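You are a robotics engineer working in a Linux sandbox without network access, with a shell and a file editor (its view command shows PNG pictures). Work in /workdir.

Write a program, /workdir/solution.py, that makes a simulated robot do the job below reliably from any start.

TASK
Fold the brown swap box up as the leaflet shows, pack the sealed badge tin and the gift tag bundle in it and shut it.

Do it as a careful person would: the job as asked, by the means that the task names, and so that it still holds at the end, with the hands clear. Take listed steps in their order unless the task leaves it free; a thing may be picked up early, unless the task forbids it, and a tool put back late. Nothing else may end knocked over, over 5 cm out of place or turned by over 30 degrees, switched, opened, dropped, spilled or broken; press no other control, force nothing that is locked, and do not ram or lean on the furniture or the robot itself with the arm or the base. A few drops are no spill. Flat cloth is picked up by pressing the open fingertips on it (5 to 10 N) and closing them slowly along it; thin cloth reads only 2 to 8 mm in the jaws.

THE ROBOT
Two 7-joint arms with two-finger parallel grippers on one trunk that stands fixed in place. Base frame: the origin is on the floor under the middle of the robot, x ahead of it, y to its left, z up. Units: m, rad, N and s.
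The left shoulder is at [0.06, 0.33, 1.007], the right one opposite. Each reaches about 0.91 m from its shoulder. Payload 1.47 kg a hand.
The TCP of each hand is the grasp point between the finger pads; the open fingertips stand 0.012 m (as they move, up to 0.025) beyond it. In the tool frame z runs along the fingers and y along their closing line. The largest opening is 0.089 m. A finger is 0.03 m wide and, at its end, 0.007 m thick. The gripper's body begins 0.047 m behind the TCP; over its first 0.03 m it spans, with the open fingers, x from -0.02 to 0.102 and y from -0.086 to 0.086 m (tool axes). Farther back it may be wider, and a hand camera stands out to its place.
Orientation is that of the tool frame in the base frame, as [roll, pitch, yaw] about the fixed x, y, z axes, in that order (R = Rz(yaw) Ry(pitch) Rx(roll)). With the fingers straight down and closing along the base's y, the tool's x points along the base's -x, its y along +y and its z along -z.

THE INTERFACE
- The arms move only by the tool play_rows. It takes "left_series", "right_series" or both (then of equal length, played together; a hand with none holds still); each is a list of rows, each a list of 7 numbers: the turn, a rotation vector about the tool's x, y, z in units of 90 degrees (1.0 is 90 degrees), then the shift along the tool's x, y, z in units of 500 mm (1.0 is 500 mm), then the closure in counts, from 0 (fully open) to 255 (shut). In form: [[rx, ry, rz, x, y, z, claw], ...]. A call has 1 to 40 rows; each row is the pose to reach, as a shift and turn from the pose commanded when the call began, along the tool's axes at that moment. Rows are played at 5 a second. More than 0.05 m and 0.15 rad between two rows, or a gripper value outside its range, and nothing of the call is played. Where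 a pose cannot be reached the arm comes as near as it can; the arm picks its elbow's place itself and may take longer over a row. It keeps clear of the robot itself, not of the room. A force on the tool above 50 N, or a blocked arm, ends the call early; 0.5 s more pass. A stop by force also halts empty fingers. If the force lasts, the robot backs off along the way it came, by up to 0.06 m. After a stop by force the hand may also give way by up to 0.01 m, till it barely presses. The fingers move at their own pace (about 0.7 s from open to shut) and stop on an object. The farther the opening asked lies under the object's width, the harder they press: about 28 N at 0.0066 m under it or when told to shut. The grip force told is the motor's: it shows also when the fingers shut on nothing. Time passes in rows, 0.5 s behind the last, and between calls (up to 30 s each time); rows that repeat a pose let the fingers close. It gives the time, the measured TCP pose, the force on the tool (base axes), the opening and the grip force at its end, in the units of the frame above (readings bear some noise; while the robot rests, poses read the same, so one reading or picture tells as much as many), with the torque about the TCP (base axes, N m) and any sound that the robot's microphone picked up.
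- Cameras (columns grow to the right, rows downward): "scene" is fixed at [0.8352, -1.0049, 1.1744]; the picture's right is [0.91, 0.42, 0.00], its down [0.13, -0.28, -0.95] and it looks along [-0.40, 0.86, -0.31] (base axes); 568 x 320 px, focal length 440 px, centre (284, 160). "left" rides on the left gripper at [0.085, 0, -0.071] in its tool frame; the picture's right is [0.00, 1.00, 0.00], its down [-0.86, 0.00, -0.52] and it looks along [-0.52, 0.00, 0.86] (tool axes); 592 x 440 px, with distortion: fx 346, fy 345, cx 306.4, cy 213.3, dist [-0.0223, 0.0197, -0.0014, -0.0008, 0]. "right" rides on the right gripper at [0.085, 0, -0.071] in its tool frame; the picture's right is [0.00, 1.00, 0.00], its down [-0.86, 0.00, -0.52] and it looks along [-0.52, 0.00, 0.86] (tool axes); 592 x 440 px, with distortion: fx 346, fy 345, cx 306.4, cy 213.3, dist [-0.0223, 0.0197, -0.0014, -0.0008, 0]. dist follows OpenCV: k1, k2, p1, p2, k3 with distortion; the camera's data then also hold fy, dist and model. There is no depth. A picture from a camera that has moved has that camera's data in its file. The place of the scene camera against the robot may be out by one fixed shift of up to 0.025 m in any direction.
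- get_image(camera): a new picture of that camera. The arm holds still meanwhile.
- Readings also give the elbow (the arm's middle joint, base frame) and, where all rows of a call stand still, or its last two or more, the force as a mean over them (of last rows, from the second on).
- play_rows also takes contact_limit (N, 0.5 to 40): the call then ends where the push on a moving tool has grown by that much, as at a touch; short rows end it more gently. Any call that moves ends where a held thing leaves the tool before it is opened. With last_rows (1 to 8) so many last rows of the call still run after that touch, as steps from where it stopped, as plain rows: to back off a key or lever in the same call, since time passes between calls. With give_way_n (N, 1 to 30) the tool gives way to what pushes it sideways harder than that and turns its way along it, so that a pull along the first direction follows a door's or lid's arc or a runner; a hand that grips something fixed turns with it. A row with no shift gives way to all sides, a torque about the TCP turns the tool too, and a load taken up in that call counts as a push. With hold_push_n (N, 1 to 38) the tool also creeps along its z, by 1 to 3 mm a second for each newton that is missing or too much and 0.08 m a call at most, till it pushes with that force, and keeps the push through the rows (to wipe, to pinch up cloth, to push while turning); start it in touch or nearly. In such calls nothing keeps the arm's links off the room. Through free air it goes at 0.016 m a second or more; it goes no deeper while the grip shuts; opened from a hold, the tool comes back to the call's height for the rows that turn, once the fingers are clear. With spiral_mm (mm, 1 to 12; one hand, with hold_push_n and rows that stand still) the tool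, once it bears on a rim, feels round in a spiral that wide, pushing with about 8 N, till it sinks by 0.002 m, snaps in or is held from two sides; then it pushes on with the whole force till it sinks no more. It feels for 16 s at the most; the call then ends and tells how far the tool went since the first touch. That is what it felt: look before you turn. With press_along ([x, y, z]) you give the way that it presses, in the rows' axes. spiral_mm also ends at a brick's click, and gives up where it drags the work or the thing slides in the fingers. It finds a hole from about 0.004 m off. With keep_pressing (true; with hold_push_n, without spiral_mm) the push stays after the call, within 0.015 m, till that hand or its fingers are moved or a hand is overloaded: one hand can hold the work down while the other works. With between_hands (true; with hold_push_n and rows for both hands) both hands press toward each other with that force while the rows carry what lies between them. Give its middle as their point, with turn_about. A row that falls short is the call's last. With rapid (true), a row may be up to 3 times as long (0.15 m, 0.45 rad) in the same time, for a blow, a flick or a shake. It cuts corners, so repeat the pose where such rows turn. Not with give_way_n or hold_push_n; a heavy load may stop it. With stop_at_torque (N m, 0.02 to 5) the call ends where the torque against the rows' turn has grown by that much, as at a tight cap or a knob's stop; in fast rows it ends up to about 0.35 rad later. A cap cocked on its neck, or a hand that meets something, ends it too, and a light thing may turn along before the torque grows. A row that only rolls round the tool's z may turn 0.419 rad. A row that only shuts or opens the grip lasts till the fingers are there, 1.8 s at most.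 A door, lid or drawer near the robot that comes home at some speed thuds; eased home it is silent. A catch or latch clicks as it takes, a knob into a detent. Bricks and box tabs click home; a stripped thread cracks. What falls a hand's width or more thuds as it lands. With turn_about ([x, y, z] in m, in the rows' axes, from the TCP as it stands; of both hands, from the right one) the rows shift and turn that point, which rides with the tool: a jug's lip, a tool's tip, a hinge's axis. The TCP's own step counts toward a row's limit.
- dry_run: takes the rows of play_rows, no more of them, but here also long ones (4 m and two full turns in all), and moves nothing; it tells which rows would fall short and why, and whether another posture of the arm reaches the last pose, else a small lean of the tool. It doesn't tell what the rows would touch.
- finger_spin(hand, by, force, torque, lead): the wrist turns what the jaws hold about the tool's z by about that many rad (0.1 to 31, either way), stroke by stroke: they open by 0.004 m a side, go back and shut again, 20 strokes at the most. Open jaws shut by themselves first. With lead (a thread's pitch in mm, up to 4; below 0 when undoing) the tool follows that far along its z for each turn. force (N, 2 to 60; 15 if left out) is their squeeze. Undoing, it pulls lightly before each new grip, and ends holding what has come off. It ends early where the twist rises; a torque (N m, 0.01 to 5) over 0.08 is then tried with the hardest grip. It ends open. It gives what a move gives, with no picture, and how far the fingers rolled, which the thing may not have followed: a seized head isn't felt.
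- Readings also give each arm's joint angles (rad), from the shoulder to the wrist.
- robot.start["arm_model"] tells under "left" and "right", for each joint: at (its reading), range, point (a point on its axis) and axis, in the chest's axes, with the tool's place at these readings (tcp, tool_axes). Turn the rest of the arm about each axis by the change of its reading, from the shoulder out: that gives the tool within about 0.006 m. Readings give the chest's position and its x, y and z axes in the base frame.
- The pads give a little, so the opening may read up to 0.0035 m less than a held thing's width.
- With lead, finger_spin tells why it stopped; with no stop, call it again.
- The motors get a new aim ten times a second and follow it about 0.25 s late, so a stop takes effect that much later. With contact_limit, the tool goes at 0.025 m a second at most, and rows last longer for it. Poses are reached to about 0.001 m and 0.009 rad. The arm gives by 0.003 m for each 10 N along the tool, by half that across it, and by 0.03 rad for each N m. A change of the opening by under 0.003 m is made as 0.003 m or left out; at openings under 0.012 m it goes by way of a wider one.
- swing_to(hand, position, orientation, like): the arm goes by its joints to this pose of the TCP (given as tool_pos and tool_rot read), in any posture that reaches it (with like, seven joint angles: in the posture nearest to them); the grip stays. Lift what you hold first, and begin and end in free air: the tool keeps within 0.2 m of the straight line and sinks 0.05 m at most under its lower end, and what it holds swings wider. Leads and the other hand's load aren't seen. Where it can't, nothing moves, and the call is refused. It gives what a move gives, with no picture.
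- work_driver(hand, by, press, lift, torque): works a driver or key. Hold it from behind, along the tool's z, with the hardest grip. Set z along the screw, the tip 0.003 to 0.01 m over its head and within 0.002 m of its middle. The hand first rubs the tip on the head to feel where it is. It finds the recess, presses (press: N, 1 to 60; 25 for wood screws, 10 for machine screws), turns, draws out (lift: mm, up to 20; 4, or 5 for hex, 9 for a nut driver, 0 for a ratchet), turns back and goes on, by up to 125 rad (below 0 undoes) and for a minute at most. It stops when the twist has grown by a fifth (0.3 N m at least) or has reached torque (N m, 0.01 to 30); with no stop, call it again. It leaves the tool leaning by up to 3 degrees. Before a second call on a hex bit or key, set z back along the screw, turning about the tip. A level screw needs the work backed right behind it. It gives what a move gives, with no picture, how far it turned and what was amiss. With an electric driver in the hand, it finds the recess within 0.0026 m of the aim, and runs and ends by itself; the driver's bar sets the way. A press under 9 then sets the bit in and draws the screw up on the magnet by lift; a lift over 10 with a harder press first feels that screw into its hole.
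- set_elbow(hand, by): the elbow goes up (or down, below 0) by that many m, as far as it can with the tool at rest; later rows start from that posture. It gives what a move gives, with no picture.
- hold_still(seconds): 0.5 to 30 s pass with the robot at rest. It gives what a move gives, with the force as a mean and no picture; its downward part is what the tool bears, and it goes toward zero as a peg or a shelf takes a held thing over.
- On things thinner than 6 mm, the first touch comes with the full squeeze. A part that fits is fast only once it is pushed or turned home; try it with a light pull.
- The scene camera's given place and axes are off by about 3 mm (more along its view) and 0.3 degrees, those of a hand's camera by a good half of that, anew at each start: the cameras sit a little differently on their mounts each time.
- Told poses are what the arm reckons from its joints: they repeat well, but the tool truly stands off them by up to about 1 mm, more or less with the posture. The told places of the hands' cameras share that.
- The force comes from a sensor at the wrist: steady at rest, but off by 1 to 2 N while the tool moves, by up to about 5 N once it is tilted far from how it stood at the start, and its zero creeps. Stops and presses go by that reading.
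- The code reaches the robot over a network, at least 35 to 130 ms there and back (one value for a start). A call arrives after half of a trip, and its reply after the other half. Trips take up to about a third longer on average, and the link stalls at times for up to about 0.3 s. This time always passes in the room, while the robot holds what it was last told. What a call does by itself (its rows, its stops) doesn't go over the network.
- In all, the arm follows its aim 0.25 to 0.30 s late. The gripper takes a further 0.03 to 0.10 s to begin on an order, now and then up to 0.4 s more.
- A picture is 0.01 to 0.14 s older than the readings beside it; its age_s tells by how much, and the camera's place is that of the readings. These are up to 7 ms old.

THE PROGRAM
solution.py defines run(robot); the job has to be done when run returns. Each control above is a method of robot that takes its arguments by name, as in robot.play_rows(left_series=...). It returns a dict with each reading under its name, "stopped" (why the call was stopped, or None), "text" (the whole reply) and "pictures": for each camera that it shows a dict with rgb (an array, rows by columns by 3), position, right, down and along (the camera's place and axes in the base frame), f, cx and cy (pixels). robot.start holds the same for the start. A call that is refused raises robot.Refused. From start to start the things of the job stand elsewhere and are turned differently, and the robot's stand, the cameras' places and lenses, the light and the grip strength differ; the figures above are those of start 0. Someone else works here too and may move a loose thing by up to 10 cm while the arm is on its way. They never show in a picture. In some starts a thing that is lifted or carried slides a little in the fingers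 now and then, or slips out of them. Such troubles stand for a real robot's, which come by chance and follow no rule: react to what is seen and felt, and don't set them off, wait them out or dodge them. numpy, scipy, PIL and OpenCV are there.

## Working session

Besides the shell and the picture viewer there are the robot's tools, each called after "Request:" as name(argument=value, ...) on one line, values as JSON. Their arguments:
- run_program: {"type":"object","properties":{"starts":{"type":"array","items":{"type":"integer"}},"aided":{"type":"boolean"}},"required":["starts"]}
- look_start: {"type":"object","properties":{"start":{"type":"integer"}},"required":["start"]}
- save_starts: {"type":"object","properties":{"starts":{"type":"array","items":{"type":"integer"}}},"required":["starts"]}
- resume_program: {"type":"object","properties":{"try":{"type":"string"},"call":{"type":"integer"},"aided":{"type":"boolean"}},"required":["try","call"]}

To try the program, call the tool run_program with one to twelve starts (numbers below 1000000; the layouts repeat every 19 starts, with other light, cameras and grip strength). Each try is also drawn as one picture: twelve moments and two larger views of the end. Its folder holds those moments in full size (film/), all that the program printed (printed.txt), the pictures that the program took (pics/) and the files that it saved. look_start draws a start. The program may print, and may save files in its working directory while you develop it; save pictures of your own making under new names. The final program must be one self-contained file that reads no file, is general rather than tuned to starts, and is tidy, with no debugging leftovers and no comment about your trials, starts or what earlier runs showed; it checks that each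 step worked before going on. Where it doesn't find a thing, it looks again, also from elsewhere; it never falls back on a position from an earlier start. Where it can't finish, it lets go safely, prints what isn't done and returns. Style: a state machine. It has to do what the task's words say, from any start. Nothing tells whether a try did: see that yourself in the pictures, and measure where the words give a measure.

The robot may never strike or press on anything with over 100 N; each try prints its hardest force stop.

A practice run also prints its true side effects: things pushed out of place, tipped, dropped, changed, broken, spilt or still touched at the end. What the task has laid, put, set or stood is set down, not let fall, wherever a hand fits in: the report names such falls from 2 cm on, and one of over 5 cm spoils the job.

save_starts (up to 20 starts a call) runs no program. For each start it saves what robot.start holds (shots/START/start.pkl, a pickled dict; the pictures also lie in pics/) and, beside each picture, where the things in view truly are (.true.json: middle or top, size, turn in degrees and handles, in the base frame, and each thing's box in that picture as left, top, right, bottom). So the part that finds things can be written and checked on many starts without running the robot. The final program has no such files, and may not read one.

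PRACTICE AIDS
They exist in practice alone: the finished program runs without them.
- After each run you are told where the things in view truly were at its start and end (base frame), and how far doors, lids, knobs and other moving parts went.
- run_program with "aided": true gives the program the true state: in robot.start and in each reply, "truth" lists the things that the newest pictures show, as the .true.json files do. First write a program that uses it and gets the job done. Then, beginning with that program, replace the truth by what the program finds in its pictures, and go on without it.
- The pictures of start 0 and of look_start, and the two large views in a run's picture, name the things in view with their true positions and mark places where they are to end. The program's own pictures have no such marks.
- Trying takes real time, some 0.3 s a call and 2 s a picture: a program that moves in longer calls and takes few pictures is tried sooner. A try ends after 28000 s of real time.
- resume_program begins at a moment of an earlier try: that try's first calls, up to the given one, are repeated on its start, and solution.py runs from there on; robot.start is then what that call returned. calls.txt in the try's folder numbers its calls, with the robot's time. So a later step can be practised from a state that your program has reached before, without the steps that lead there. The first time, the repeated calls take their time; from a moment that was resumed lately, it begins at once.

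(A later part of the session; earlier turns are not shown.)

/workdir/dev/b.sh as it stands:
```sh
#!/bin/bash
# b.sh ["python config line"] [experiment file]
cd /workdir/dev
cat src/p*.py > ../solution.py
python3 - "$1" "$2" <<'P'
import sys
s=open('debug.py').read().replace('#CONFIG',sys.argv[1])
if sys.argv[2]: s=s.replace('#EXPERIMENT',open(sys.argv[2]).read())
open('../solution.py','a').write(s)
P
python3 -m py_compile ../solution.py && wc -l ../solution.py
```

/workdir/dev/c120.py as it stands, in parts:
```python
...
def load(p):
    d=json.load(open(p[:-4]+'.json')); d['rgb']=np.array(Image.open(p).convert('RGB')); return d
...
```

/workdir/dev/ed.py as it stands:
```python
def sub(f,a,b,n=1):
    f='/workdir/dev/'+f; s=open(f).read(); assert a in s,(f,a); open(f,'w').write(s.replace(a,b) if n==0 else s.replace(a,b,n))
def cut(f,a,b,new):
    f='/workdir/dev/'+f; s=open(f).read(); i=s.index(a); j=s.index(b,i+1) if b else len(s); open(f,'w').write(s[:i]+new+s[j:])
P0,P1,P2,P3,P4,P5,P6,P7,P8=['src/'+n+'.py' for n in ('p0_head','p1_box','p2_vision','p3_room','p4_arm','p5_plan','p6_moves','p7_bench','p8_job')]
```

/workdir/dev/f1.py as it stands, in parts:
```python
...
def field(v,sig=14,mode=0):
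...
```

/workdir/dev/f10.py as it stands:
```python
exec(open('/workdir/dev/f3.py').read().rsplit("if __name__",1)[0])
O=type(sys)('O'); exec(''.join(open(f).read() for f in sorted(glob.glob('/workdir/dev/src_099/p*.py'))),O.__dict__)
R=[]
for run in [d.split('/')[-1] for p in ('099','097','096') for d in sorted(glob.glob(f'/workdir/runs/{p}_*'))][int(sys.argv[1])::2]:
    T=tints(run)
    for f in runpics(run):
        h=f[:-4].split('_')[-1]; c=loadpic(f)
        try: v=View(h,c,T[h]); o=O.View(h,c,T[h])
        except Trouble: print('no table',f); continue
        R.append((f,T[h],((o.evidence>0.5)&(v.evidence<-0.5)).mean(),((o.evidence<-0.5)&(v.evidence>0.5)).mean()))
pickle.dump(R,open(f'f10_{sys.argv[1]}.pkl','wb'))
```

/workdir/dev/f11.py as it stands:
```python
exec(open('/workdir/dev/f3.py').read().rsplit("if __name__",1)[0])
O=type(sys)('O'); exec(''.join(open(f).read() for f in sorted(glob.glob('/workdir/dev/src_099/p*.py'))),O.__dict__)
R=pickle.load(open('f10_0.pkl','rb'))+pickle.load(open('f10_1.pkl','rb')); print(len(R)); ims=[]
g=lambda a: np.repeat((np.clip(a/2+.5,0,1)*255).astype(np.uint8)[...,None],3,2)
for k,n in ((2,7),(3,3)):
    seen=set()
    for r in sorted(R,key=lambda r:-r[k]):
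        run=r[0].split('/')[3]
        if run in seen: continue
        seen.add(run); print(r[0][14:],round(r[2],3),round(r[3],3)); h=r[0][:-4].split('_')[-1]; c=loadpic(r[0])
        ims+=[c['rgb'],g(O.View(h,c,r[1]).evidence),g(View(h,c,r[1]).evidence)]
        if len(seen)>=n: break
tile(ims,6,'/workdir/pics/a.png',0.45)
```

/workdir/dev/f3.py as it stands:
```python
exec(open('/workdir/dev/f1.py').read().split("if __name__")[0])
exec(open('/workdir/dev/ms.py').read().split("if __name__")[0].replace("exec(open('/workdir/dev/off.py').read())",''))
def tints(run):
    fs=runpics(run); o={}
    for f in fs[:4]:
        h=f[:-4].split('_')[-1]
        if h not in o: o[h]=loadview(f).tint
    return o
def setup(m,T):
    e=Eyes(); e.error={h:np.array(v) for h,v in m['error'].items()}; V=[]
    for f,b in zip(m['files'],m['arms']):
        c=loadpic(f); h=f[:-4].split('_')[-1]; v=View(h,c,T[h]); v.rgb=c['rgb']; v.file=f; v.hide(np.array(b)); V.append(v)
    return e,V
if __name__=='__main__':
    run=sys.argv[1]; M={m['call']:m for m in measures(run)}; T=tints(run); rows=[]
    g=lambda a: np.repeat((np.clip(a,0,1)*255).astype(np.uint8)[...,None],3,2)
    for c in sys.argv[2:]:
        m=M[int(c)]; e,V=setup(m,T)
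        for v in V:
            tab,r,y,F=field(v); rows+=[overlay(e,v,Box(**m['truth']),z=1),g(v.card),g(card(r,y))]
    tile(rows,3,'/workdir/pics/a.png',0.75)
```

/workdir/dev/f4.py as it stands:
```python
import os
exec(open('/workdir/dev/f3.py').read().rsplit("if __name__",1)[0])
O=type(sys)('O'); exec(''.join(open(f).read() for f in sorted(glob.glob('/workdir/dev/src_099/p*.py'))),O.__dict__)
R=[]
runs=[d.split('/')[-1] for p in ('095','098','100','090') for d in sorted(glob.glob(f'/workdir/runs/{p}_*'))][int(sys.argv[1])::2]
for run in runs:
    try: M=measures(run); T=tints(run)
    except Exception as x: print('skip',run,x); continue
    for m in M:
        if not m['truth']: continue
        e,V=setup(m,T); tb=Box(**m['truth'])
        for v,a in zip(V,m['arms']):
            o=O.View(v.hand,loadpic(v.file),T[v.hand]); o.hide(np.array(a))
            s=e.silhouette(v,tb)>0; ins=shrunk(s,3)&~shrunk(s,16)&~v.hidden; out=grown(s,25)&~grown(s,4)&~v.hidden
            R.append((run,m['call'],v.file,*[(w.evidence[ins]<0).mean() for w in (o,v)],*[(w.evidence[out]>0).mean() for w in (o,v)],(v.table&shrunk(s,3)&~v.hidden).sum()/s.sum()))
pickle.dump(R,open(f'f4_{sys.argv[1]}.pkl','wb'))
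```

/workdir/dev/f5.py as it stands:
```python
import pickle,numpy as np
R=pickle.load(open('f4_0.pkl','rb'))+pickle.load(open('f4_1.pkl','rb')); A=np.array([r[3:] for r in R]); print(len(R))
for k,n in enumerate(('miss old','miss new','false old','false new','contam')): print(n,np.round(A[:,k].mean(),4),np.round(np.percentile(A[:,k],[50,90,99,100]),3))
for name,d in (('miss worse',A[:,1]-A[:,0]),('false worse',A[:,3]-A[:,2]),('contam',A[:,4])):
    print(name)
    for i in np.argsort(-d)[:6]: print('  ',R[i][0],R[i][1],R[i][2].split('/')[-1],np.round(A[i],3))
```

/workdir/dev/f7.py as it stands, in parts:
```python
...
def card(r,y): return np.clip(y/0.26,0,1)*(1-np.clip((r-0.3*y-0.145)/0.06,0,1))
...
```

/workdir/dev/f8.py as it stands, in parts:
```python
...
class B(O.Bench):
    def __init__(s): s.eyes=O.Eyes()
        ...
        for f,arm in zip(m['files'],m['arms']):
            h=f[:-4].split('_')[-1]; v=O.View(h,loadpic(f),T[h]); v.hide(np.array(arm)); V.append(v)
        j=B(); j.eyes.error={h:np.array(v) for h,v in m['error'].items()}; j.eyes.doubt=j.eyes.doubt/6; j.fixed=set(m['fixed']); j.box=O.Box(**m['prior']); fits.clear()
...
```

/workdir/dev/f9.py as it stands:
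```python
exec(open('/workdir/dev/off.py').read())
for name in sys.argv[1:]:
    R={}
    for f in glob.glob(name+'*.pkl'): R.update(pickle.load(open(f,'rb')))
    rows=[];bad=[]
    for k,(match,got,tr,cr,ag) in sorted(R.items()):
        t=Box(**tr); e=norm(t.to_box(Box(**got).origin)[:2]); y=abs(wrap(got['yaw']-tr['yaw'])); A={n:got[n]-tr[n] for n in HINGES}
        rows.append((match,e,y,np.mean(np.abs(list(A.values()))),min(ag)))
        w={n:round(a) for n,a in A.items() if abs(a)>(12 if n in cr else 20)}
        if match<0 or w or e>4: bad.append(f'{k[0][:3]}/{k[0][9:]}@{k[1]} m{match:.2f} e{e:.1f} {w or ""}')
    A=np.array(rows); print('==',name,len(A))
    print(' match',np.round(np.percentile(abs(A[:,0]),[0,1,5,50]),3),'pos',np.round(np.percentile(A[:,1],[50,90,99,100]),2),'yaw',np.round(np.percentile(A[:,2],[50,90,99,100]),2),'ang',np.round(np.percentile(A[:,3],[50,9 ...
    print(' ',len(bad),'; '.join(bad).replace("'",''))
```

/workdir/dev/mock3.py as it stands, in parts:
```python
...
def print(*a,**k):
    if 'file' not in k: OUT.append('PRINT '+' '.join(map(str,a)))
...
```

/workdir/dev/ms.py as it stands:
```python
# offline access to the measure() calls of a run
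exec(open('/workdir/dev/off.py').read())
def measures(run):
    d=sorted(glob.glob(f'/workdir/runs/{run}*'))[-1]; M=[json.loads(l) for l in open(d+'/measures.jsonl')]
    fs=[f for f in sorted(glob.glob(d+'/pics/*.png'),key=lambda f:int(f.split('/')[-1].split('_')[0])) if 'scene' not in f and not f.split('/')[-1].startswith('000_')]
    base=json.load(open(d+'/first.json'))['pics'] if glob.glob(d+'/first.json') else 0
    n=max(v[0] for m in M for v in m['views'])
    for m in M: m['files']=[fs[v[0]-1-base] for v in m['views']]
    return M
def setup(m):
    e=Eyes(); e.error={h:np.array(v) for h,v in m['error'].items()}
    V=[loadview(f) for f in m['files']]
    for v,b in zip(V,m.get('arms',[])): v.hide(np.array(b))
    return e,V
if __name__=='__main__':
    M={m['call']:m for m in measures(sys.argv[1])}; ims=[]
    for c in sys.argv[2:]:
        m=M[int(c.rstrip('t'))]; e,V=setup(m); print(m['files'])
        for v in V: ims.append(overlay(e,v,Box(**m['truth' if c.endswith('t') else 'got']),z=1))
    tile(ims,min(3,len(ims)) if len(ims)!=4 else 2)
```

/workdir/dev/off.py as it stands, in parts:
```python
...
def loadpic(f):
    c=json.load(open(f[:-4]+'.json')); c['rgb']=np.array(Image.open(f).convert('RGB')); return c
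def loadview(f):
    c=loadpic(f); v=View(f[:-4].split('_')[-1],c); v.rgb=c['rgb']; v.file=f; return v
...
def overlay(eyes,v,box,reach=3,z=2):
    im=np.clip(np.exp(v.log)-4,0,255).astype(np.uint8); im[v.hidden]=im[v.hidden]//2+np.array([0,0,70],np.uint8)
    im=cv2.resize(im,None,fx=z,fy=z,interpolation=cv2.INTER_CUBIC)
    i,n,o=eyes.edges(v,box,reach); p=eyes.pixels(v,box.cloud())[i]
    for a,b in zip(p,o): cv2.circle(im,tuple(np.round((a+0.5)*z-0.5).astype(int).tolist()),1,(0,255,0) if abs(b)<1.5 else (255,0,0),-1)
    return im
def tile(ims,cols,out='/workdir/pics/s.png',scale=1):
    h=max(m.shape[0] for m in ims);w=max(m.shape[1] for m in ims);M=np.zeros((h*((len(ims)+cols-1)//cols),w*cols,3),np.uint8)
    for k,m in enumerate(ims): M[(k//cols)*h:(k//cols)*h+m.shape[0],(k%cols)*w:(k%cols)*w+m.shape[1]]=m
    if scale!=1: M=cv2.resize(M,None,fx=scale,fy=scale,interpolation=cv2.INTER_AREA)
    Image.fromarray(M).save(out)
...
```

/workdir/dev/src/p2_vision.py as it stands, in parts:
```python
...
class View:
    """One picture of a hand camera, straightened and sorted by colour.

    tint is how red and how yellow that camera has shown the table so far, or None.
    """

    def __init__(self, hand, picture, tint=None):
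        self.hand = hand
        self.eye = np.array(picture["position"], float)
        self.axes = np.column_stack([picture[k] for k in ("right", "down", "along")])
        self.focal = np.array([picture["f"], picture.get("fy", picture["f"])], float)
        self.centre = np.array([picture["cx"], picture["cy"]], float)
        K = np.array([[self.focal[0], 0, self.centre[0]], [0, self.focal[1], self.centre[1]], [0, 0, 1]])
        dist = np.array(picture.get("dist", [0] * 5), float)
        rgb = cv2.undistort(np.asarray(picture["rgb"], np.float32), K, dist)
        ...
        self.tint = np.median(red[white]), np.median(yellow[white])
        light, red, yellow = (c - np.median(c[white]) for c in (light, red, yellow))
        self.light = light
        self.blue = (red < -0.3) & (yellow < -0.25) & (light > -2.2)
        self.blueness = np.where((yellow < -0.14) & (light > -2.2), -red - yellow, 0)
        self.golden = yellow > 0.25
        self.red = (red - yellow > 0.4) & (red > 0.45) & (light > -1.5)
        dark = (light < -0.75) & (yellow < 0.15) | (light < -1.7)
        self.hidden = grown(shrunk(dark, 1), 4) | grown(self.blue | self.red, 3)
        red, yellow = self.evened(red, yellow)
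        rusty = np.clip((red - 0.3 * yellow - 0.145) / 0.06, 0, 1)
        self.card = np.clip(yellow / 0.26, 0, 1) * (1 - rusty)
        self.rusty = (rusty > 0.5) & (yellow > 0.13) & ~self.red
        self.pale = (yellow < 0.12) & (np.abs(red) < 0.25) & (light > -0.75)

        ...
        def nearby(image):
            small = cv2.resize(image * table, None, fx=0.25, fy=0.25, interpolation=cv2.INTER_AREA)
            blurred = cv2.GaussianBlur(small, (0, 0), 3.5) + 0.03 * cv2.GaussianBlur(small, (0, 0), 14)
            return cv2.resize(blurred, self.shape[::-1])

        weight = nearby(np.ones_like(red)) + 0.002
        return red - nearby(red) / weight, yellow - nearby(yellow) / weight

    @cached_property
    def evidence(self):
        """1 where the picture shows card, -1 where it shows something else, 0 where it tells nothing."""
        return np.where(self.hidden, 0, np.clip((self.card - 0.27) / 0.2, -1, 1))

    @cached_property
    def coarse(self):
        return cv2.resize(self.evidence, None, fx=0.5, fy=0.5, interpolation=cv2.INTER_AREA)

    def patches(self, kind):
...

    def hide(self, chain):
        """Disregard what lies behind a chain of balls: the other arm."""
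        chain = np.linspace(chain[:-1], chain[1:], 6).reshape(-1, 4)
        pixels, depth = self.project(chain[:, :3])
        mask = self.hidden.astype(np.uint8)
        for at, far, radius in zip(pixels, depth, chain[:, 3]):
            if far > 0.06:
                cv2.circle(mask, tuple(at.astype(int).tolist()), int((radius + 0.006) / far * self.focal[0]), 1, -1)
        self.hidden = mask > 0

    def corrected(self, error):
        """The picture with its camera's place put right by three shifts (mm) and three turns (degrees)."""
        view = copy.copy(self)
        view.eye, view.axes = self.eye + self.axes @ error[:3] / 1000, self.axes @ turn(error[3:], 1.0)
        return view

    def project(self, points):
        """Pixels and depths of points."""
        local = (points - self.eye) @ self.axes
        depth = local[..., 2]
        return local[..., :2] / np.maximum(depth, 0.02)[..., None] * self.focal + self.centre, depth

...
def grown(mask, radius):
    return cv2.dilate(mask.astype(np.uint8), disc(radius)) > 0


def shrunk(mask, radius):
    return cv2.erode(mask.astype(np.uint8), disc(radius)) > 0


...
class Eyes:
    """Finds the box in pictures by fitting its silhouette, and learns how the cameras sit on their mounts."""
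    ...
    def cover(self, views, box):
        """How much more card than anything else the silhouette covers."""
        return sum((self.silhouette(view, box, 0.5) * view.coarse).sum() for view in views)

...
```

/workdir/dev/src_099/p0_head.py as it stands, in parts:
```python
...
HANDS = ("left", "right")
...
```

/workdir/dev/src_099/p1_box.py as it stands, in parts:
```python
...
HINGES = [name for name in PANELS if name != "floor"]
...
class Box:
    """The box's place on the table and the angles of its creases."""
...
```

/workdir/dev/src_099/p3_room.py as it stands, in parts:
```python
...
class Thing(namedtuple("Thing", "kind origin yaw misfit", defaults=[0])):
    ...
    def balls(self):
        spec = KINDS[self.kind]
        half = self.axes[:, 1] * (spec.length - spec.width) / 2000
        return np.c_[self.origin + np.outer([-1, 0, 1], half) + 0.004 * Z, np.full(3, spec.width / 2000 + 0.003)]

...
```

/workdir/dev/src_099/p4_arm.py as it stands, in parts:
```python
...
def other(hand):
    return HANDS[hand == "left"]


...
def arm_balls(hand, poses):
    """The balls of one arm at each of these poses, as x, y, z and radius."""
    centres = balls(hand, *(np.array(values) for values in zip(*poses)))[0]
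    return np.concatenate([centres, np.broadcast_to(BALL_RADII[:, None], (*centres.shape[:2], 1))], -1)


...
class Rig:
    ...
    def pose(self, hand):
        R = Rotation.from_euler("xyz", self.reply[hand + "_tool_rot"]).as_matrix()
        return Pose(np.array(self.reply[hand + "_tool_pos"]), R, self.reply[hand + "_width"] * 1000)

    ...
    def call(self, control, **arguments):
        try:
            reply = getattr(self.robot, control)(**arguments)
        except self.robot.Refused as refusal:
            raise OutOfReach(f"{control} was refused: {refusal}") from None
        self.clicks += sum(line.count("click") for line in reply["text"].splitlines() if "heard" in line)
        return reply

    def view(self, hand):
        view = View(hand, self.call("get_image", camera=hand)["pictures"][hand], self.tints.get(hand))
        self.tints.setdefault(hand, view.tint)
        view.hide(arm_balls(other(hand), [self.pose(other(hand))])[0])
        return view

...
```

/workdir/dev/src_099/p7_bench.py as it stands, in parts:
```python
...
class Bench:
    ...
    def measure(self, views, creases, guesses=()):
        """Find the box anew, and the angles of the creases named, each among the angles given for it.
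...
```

```bash
cd /workdir/dev; python3 - <<'P'
exec(open('ed.py').read())
sub(P2,'''    tint is how red and how yellow that camera has shown the table so far, or None.
''','''    tint is how red and how yellow that camera has shown the table so far, or None; arm is the other arm, as balls.
''')
sub(P2,"def __init__(self, hand, picture, tint=None):","def __init__(self, hand, picture, tint, arm):")
cut(P2,'''        self.hidden = grown(shrunk(dark''','''    @cached_property
    def evidence''','''        self.hidden = grown(shrunk(dark, 1), 4) | grown(self.blue | self.red, 3) | self.behind(arm)
        rusty = np.clip((red - 0.3 * yellow - 0.145) / 0.06, 0, 1)
        yellow = yellow - self.lamplight(red, yellow)
        self.card = np.clip(yellow / 0.26, 0, 1) * (1 - rusty)
        self.rusty = (rusty > 0.5) & (yellow > 0.13) & ~self.red
        self.pale = (yellow < 0.12) & (np.abs(red) < 0.25) & (light > -0.75)

    def behind(self, chain):
        """The pixels that a chain of balls covers."""
        chain = np.linspace(chain[:-1], chain[1:], 6).reshape(-1, 4)
        pixels, depth = self.project(chain[:, :3])
        mask = np.zeros(self.shape, np.uint8)
        for at, far, radius in zip(pixels, depth, chain[:, 3]):
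            if far > 0.06:
                cv2.circle(mask, tuple(at.astype(int).tolist()), int((radius + 0.006) / far * self.focal[0]), 1, -1)
        return mask > 0

    def lamplight(self, red, yellow):
        """How much yellower than usual the bare table is near each pixel: a lamp can tint it nearly like card."""
        r, g, b = cv2.split(cv2.GaussianBlur(self.log, (0, 0), 1))
        slope = np.maximum(np.hypot(*np.gradient(g)), np.hypot(*np.gradient(r - b)))
        pale = (self.light > -0.6) & (yellow < 0.22) & (np.abs(red) < 0.2)
        even = pale & (slope < max(0.012, 3 * np.median(slope[pale]))) & ~self.hidden
        parts, _ = ndimage.label(shrunk(even, 4))
        bright = (self.light > -0.15) & (yellow < 0.05 + 0.6 * np.maximum(self.light, 0))
        size, white = (np.bincount(parts.ravel(), mask.ravel()) for mask in (parts > 0, bright))
        table = ((size > 400) & (white > size / 10))[parts].astype(np.float32)

        def blurred(image):
            small = cv2.resize(image, None, fx=0.25, fy=0.25, interpolation=cv2.INTER_AREA)
            small = cv2.GaussianBlur(small, (0, 0), 3.5) + 0.03 * cv2.GaussianBlur(small, (0, 0), 14)
            return cv2.resize(small, self.shape[::-1])

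        return np.maximum(blurred(table * yellow) / (blurred(table) + 0.002), 0)

''')
cut(P2,"    def hide(self, chain):","    def corrected(","")
sub(P4,'''        view = View(hand, self.call("get_image", camera=hand)["pictures"][hand], self.tints.get(hand))
        self.tints.setdefault(hand, view.tint)
        view.hide(arm_balls(other(hand), [self.pose(other(hand))])[0])
''','''        picture = self.call("get_image", camera=hand)["pictures"][hand]
        view = View(hand, picture, self.tints.get(hand), arm_balls(other(hand), [self.pose(other(hand))])[0])
        self.tints.setdefault(hand, view.tint)
''')
s=open('off.py').read()
s=s.replace("NAME={","NOARM=np.zeros((0,4)); View.__init__.__defaults__=(None,NOARM)\nNAME={",1); open('off.py','w').write(s)
s=open('f3.py').read().replace("v=View(h,c,T[h]); v.rgb=c['rgb']; v.file=f; v.hide(np.array(b));","v=View(h,c,T[h],np.array(b)); v.rgb=c['rgb']; v.file=f;"); open('f3.py','w').write(s)
s=open('f8.py').read().replace("v=O.View(h,loadpic(f),T[h]); v.hide(np.array(arm));","v=O.View(h,loadpic(f),T[h],np.array(arm));"); open('f8.py','w').write(s)
s=open('f4.py').read().replace(",(v.table&shrunk(s,3)&~v.hidden).sum()/s.sum()))",",0))").replace(",'090')",")"); open('f4.py','w').write(s)
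P
grep -n "hide(" src/*.py debug.py mock*.py | head; export OMP_NUM_THREADS=1; (python3 f4.py 0 & python3 f4.py 1; wait); python3 f5.py | head -20;  (python3 f10.py 0 & python3 f10.py 1; wait); python3 f11.py
```

```text
1064
miss old 0.0122 [0.001 0.024 0.195 0.309]
miss new 0.0121 [0.001 0.029 0.165 0.287]
false old 0.0426 [0.001 0.067 0.662 0.706]
false new 0.004 [0.001 0.01  0.052 0.136]
contam 0.0 [0. 0. 0. 0.]
miss worse
   100_start120 395 444_left.png [0.003 0.144 0.677 0.012 0.   ]
   100_start120 388 437_right.png [0.004 0.139 0.523 0.032 0.   ]
   095_start35 81 101_left.png [0.013 0.141 0.004 0.003 0.   ]
   100_start120 361 409_right.png [0.002 0.124 0.574 0.026 0.   ]
   100_start120 368 416_left.png [0.001 0.122 0.674 0.009 0.   ]
   095_start35 81 105_right.png [0.    0.116 0.055 0.    0.   ]
false worse
   098_start92 587 645_left.png [0.    0.    0.    0.013 0.   ]
   098_start97 507 561_left.png [0.004 0.003 0.006 0.016 0.   ]
   098_start108 610 666_left.png [0.004 0.003 0.017 0.026 0.   ]
   098_start92 565 619_left.png [0.001 0.    0.    0.008 0.   ]
   098_start108 633 692_left.png [0.003 0.002 0.014 0.022 0.   ]
   098_start108 673 730_left.png [0.005 0.004 0.017 0.024 0.   ]
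2718
099_start120/pics/108_right.png 0.142 0.0
096_start58/pics/551_right.png 0.034 0.0
097_start67/pics/476_right.png 0.009 0.0
097_start78/pics/278_right.png 0.008 0.0
096_start61/pics/263_right.png 0.004 0.0
097_start66/pics/164_right.png 0.001 0.0
099_start121/pics/580_left.png 0.001 0.0
099_start114/pics/002_left.png 0.0 0.0
099_start116/pics/002_left.png 0.0 0.0
099_start118/pics/002_left.png 0.0 0.0
```

```bash
cd /workdir/dev; export OMP_NUM_THREADS=1; rm rn.pkl; (python3 f8.py src rn0.pkl 0/2 & python3 f8.py src rn1.pkl 1/2; wait); python3 f9.py rn
```

```text
== rn 672
 match [0.714 0.804 0.897 0.985] pos [1.38 2.48 3.42 4.42] yaw [0.19 0.46 0.7  1.12] ang [1.18 2.14 4.74] agree [0.84 0.85 0.96]
  20 095/25@305 m0.95 e2.9 {inner: 36}; 095/25@312 m0.92 e3.0 {inner: 35}; 095/25@439 m0.98 e4.4 ; 095/25@482 m0.98 e4.3 ; 095/35@81 m0.92 e0.9 {side-: 53}; 095/40@328 m1.00 e0.5 {rim: 26, inner: -23}; 095/40@346 m1.00 e0.2 {rim: 26, inner: -24}; 095/40@354 m1.00 e0.7 {rim: 26, inner: -23}; 095/40@530 m0.97 e1.9 {wing-: 14}; 095/40@622 m0.99 e0.7 {wing-: 21}; 095/40@645 m0.99 e0.7 {wing-: 23}; 095/40@667 m0.99 e0.5 {wing-: 25}; 095/40@682 m0.98 e0.5 {wing-: 26}; 095/40@706 m0.98 e1.0 {wing-: 26}; 098/108@500 m0.78 e2.0 {rim: 22, side+: 20}; 098/108@510 m0.98 e1.2 {rim: 22}; 098/108@517 m0.98 e1.6 {rim: 22}; 098/108@828 m0.98 e1.1 {flap: -13}; 100/120@277 m0.87 e2.5 {back ear-: -77}; 100/120@480 m0.86 e4.1 
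```

```bash
cd /workdir/dev; cat > f12.py <<'P'
exec(open('/workdir/dev/f1.py').read().split("if __name__")[0])
import os
rows=[]
for s in list(range(200,260))+[120,78,117]:
    d=f'/workdir/shots/{s}/pics/' if s>=200 else glob.glob(f'/workdir/runs/09[79]_start{s}/pics/')[0]
    o=[]
    for h in HANDS:
        try: v=loadview(d+f'000_{h}.png')
        except Trouble: o.append([np.nan]*6); continue
        tab,r,y,F=field(v)
        if tab.sum()<3000: o.append([np.nan]*6); continue
        rgb=v.rgb.astype(np.float32); noise=np.std((rgb-cv2.GaussianBlur(rgb,(0,0),2))[tab][:,1])/rgb[tab][:,1].mean()
        o.append([np.percentile(F[1][tab],97)-np.percentile(F[1][tab],3),np.median(rgb[tab][:,1]),*v.tint,noise*100,(rgb[tab][:,0]>253).mean()])
    rows.append((s,np.array(o)))
for k,n in enumerate(('pool','level','red','yellow','noise','clipped')):
    R=sorted(((np.nanmax(o[:,k]),s) for s,o in rows if np.isfinite(o[:,k]).any()),reverse=True); L=sorted(((np.nanmin(o[:,k]),s) for s,o in rows if np.isfinite(o[:,k]).any()))
    print(n,'HI',' '.join(f'{s}({s%19}):{v:.2f}' for v,s in R[:7]),'| med %.2f | LO'%R[len(R)//2][0],' '.join(f'{s}({s%19}):{v:.2f}' for v,s in L[:4]))
P
python3 f12.py 2>/dev/null
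```

```text
pool HI 120(6):0.20 78(2):0.19 202(12):0.19 248(1):0.19 234(6):0.18 251(4):0.17 214(5):0.17 | med 0.13 | LO 220(11):0.02 215(6):0.04 246(18):0.04 228(0):0.04
level HI 252(5):214.00 233(5):203.00 253(6):198.00 250(3):189.00 217(8):185.00 225(16):183.00 209(0):183.00 | med 159.00 | LO 212(3):110.00 220(11):119.00 246(18):123.00 218(9):124.00
red HI 212(3):0.39 254(7):0.35 213(4):0.33 259(12):0.33 214(5):0.33 221(12):0.33 219(10):0.33 | med 0.30 | LO 252(5):0.16 248(1):0.19 254(7):0.20 242(14):0.21
yellow HI 212(3):0.27 257(10):0.24 255(8):0.24 120(6):0.24 245(17):0.24 207(17):0.24 237(9):0.23 | med 0.20 | LO 232(4):0.10 225(16):0.10 217(8):0.11 252(5):0.12
noise HI 246(18):1.68 212(3):1.66 227(18):1.63 248(1):1.58 220(11):1.44 238(10):1.43 251(4):1.43 | med 1.01 | LO 233(5):0.33 253(6):0.39 252(5):0.39 226(17):0.41
clipped HI 253(6):0.96 226(17):0.44 250(3):0.39 233(5):0.30 209(0):0.26 223(14):0.23 120(6):0.22 | med 0.00 | LO 78(2):0.00 117(3):0.00 120(6):0.00 200(10):0.00
```

```bash
cd /workdir/dev; cat > f13.py <<'P'
exec(open('/workdir/dev/f3.py').read().rsplit("if __name__",1)[0])
class B(Bench):
    def __init__(s): s.eyes=Eyes()
old=Eyes.fit
def fit(s,*a):
    r=old(s,*a); print(' fit',round(r.match,3),round(s.cover(a[0],r.box)),{k:(round(a[1][k]),round(v)) for k,v in r.box.state.items() if k in HINGES and abs(v-m['truth'][k])>5}); return r
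Eyes.fit=fit
rows=[]; g=lambda a: np.repeat((np.clip(a,0,1)*255).astype(np.uint8)[...,None],3,2)
for arg in sys.argv[1:]:
    run,c=arg.split('@'); m={m['call']:m for m in measures(run)}[int(c)]; e,V=setup(m,tints(run))
    j=B(); j.eyes=e; e.doubt=e.doubt/6; j.fixed=set(m['fixed']); j.box=Box(**m['prior']); print(arg,{k:round(v) for k,v in m['truth'].items() if k in HINGES and v>3})
    try: j.measure(V,{k:np.array(v) for k,v in m['creases'].items()},m['guesses'])
    except Trouble as t: print(t)
    for v in V: rows+=[overlay(e,v,j.box,z=1),g(v.card),g(v.evidence/2+.5)]
tile(rows,3,'/workdir/pics/a.png',0.8)
P
python3 f13.py 095_start35@81
```

```text
095_start35@81 {'side-': 70}
 fit 0.917 30801 {'side-': (96, 124)}
 fit 0.917 30801 {'side-': (96, 124)}
 fit 0.867 30749 {}
```

View /workdir/pics/a.png

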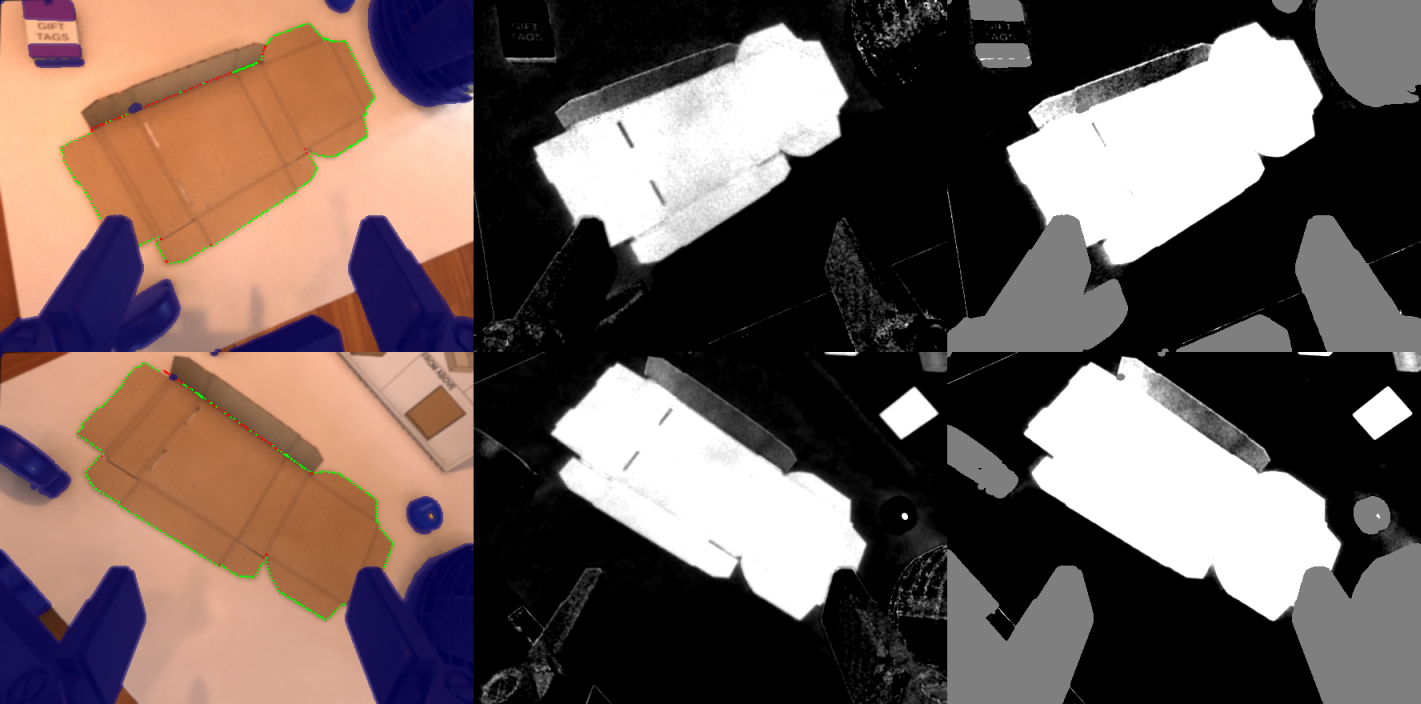

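```bash
cd /workdir/dev; cat > f7.py <<'P'
import pickle,numpy as np
R=pickle.load(open('f6_0.pkl','rb'))+pickle.load(open('f6_1.pkl','rb'))
I=np.array([r[3] for r in R],np.float32); O=np.array([r[4] for r in R],np.float32)
def rate(name,f):
    a=(~f(I)).mean(1); b=f(O).mean(1); print(f'{name:30s} miss {a.mean():.4f} {np.round(np.percentile(a,[90,97,99,100]),2)} false {b.mean():.4f} {np.round(np.percentile(b,[90,97,99,100]),2)}')
def card(F,lo,w,k=0):
    r,y,l=F[...,0],F[...,1],F[...,2]; f=np.maximum(y-F[...,4],0)*np.clip((l-lo)/w,0,1)
    return np.clip((y-f+k*np.clip(-l-0.3,0,0.6))/0.26,0,1)*(1-np.clip((r-0.3*y-0.145)/0.06,0,1))
rate('old',lambda F:card(F,9,1)>0.36); rate('now',lambda F:card(F,-9,1)>0.27)
for lo,w in ((-0.6,0.3),(-0.7,0.3),(-0.8,0.4)):
    for k in (0,0.1):
        for t in (0.27,0.32,0.36): rate(f'{lo} {w} k{k} t{t}',lambda F:card(F,lo,w,k)>t)
P
python3 f7.py
```

```text
old                            miss 0.0119 [0.02 0.12 0.2  0.33] false 0.0441 [0.09 0.55 0.67 0.72]
now                            miss 0.0118 [0.03 0.11 0.17 0.3 ] false 0.0057 [0.01 0.05 0.09 0.19]
-0.6 0.3 k0 t0.27              miss 0.0083 [0.02 0.06 0.13 0.3 ] false 0.0069 [0.02 0.06 0.1  0.19]
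-0.6 0.3 k0 t0.32              miss 0.0112 [0.02 0.08 0.18 0.31] false 0.0052 [0.01 0.05 0.08 0.17]
-0.6 0.3 k0 t0.36              miss 0.0136 [0.03 0.13 0.21 0.33] false 0.0042 [0.01 0.04 0.07 0.16]
-0.6 0.3 k0.1 t0.27            miss 0.0067 [0.01 0.05 0.1  0.28] false 0.0078 [0.02 0.06 0.1  0.2 ]
-0.6 0.3 k0.1 t0.32            miss 0.0083 [0.02 0.05 0.13 0.3 ] false 0.0061 [0.01 0.06 0.08 0.17]
-0.6 0.3 k0.1 t0.36            miss 0.0101 [0.02 0.06 0.16 0.32] false 0.0049 [0.01 0.05 0.07 0.16]
-0.7 0.3 k0 t0.27              miss 0.0093 [0.02 0.07 0.15 0.3 ] false 0.0062 [0.02 0.05 0.09 0.19]
-0.7 0.3 k0 t0.32              miss 0.0124 [0.03 0.1  0.19 0.31] false 0.0047 [0.01 0.04 0.08 0.17]
-0.7 0.3 k0 t0.36              miss 0.0150 [0.04 0.14 0.22 0.33] false 0.0038 [0.01 0.03 0.06 0.16]
-0.7 0.3 k0.1 t0.27            miss 0.0073 [0.01 0.05 0.12 0.28] false 0.0071 [0.02 0.06 0.1  0.2 ]
-0.7 0.3 k0.1 t0.32            miss 0.0091 [0.02 0.06 0.15 0.3 ] false 0.0054 [0.01 0.05 0.08 0.17]
-0.7 0.3 k0.1 t0.36            miss 0.0113 [0.03 0.07 0.18 0.32] false 0.0044 [0.01 0.04 0.07 0.16]
-0.8 0.4 k0 t0.27              miss 0.0096 [0.02 0.07 0.15 0.3 ] false 0.0061 [0.02 0.05 0.09 0.19]
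-0.8 0.4 k0 t0.32              miss 0.0127 [0.03 0.1  0.19 0.31] false 0.0046 [0.01 0.04 0.08 0.17]
-0.8 0.4 k0 t0.36              miss 0.0154 [0.04 0.14 0.22 0.33] false 0.0036 [0.01 0.03 0.06 0.16]
-0.8 0.4 k0.1 t0.27            miss 0.0074 [0.01 0.05 0.13 0.28] false 0.0069 [0.02 0.06 0.1  0.2 ]
-0.8 0.4 k0.1 t0.32            miss 0.0093 [0.02 0.06 0.15 0.3 ] false 0.0053 [0.01 0.04 0.08 0.17]
-0.8 0.4 k0.1 t0.36            miss 0.0115 [0.03 0.08 0.18 0.32] false 0.0043 [0.01 0.03 0.07 0.16]
```

```bash
cd /workdir/dev; python3 - <<'P'
exec(open('ed.py').read())
sub(P2,'''        """How much yellower than usual the bare table is near each pixel: a lamp can tint it nearly like card."""
''','''        """The yellow that a lamp adds to each pixel, as the bare table nearby shows it; shaded ones get none."""
''')
sub(P2,'''        return np.maximum(blurred(table * yellow) / (blurred(table) + 0.002), 0)
''','''        lit = np.clip((self.light + 0.6) / 0.3, 0, 1)
        return lit * np.maximum(blurred(table * yellow) / (blurred(table) + 0.002), 0)
''')
P
export OMP_NUM_THREADS=1; (python3 f8.py src rn0.pkl 0/2 & python3 f8.py src rn1.pkl 1/2; wait); python3 f9.py rn; ./b.sh ""
```

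```text
== rn 672
 match [0.74  0.842 0.918 0.987] pos [1.36 2.43 3.39 4.1 ] yaw [0.19 0.45 0.69 1.04] ang [1.18 2.11 4.73] agree [0.85 0.86 0.96]
  16 095/25@305 m0.95 e2.9 {inner: 36}; 095/25@312 m0.92 e2.8 {inner: 35}; 095/25@439 m0.99 e4.1 ; 095/40@328 m1.00 e0.5 {rim: 26, inner: -23}; 095/40@346 m1.00 e0.3 {rim: 26, inner: -24}; 095/40@354 m1.00 e0.7 {rim: 26, inner: -23}; 095/40@530 m0.97 e1.9 {wing-: 14}; 095/40@622 m0.99 e0.7 {wing-: 21}; 095/40@645 m0.99 e0.7 {wing-: 23}; 095/40@667 m0.99 e0.5 {wing-: 25}; 095/40@682 m0.99 e0.6 {wing-: 26}; 095/40@706 m0.98 e0.9 {wing-: 26}; 098/108@500 m0.78 e2.2 {rim: 22, side+: 20}; 098/108@510 m0.98 e1.2 {rim: 22}; 098/108@517 m0.99 e1.6 {rim: 22}; 100/120@277 m0.87 e2.6 {back ear-: -77}
2565 ../solution.py
```

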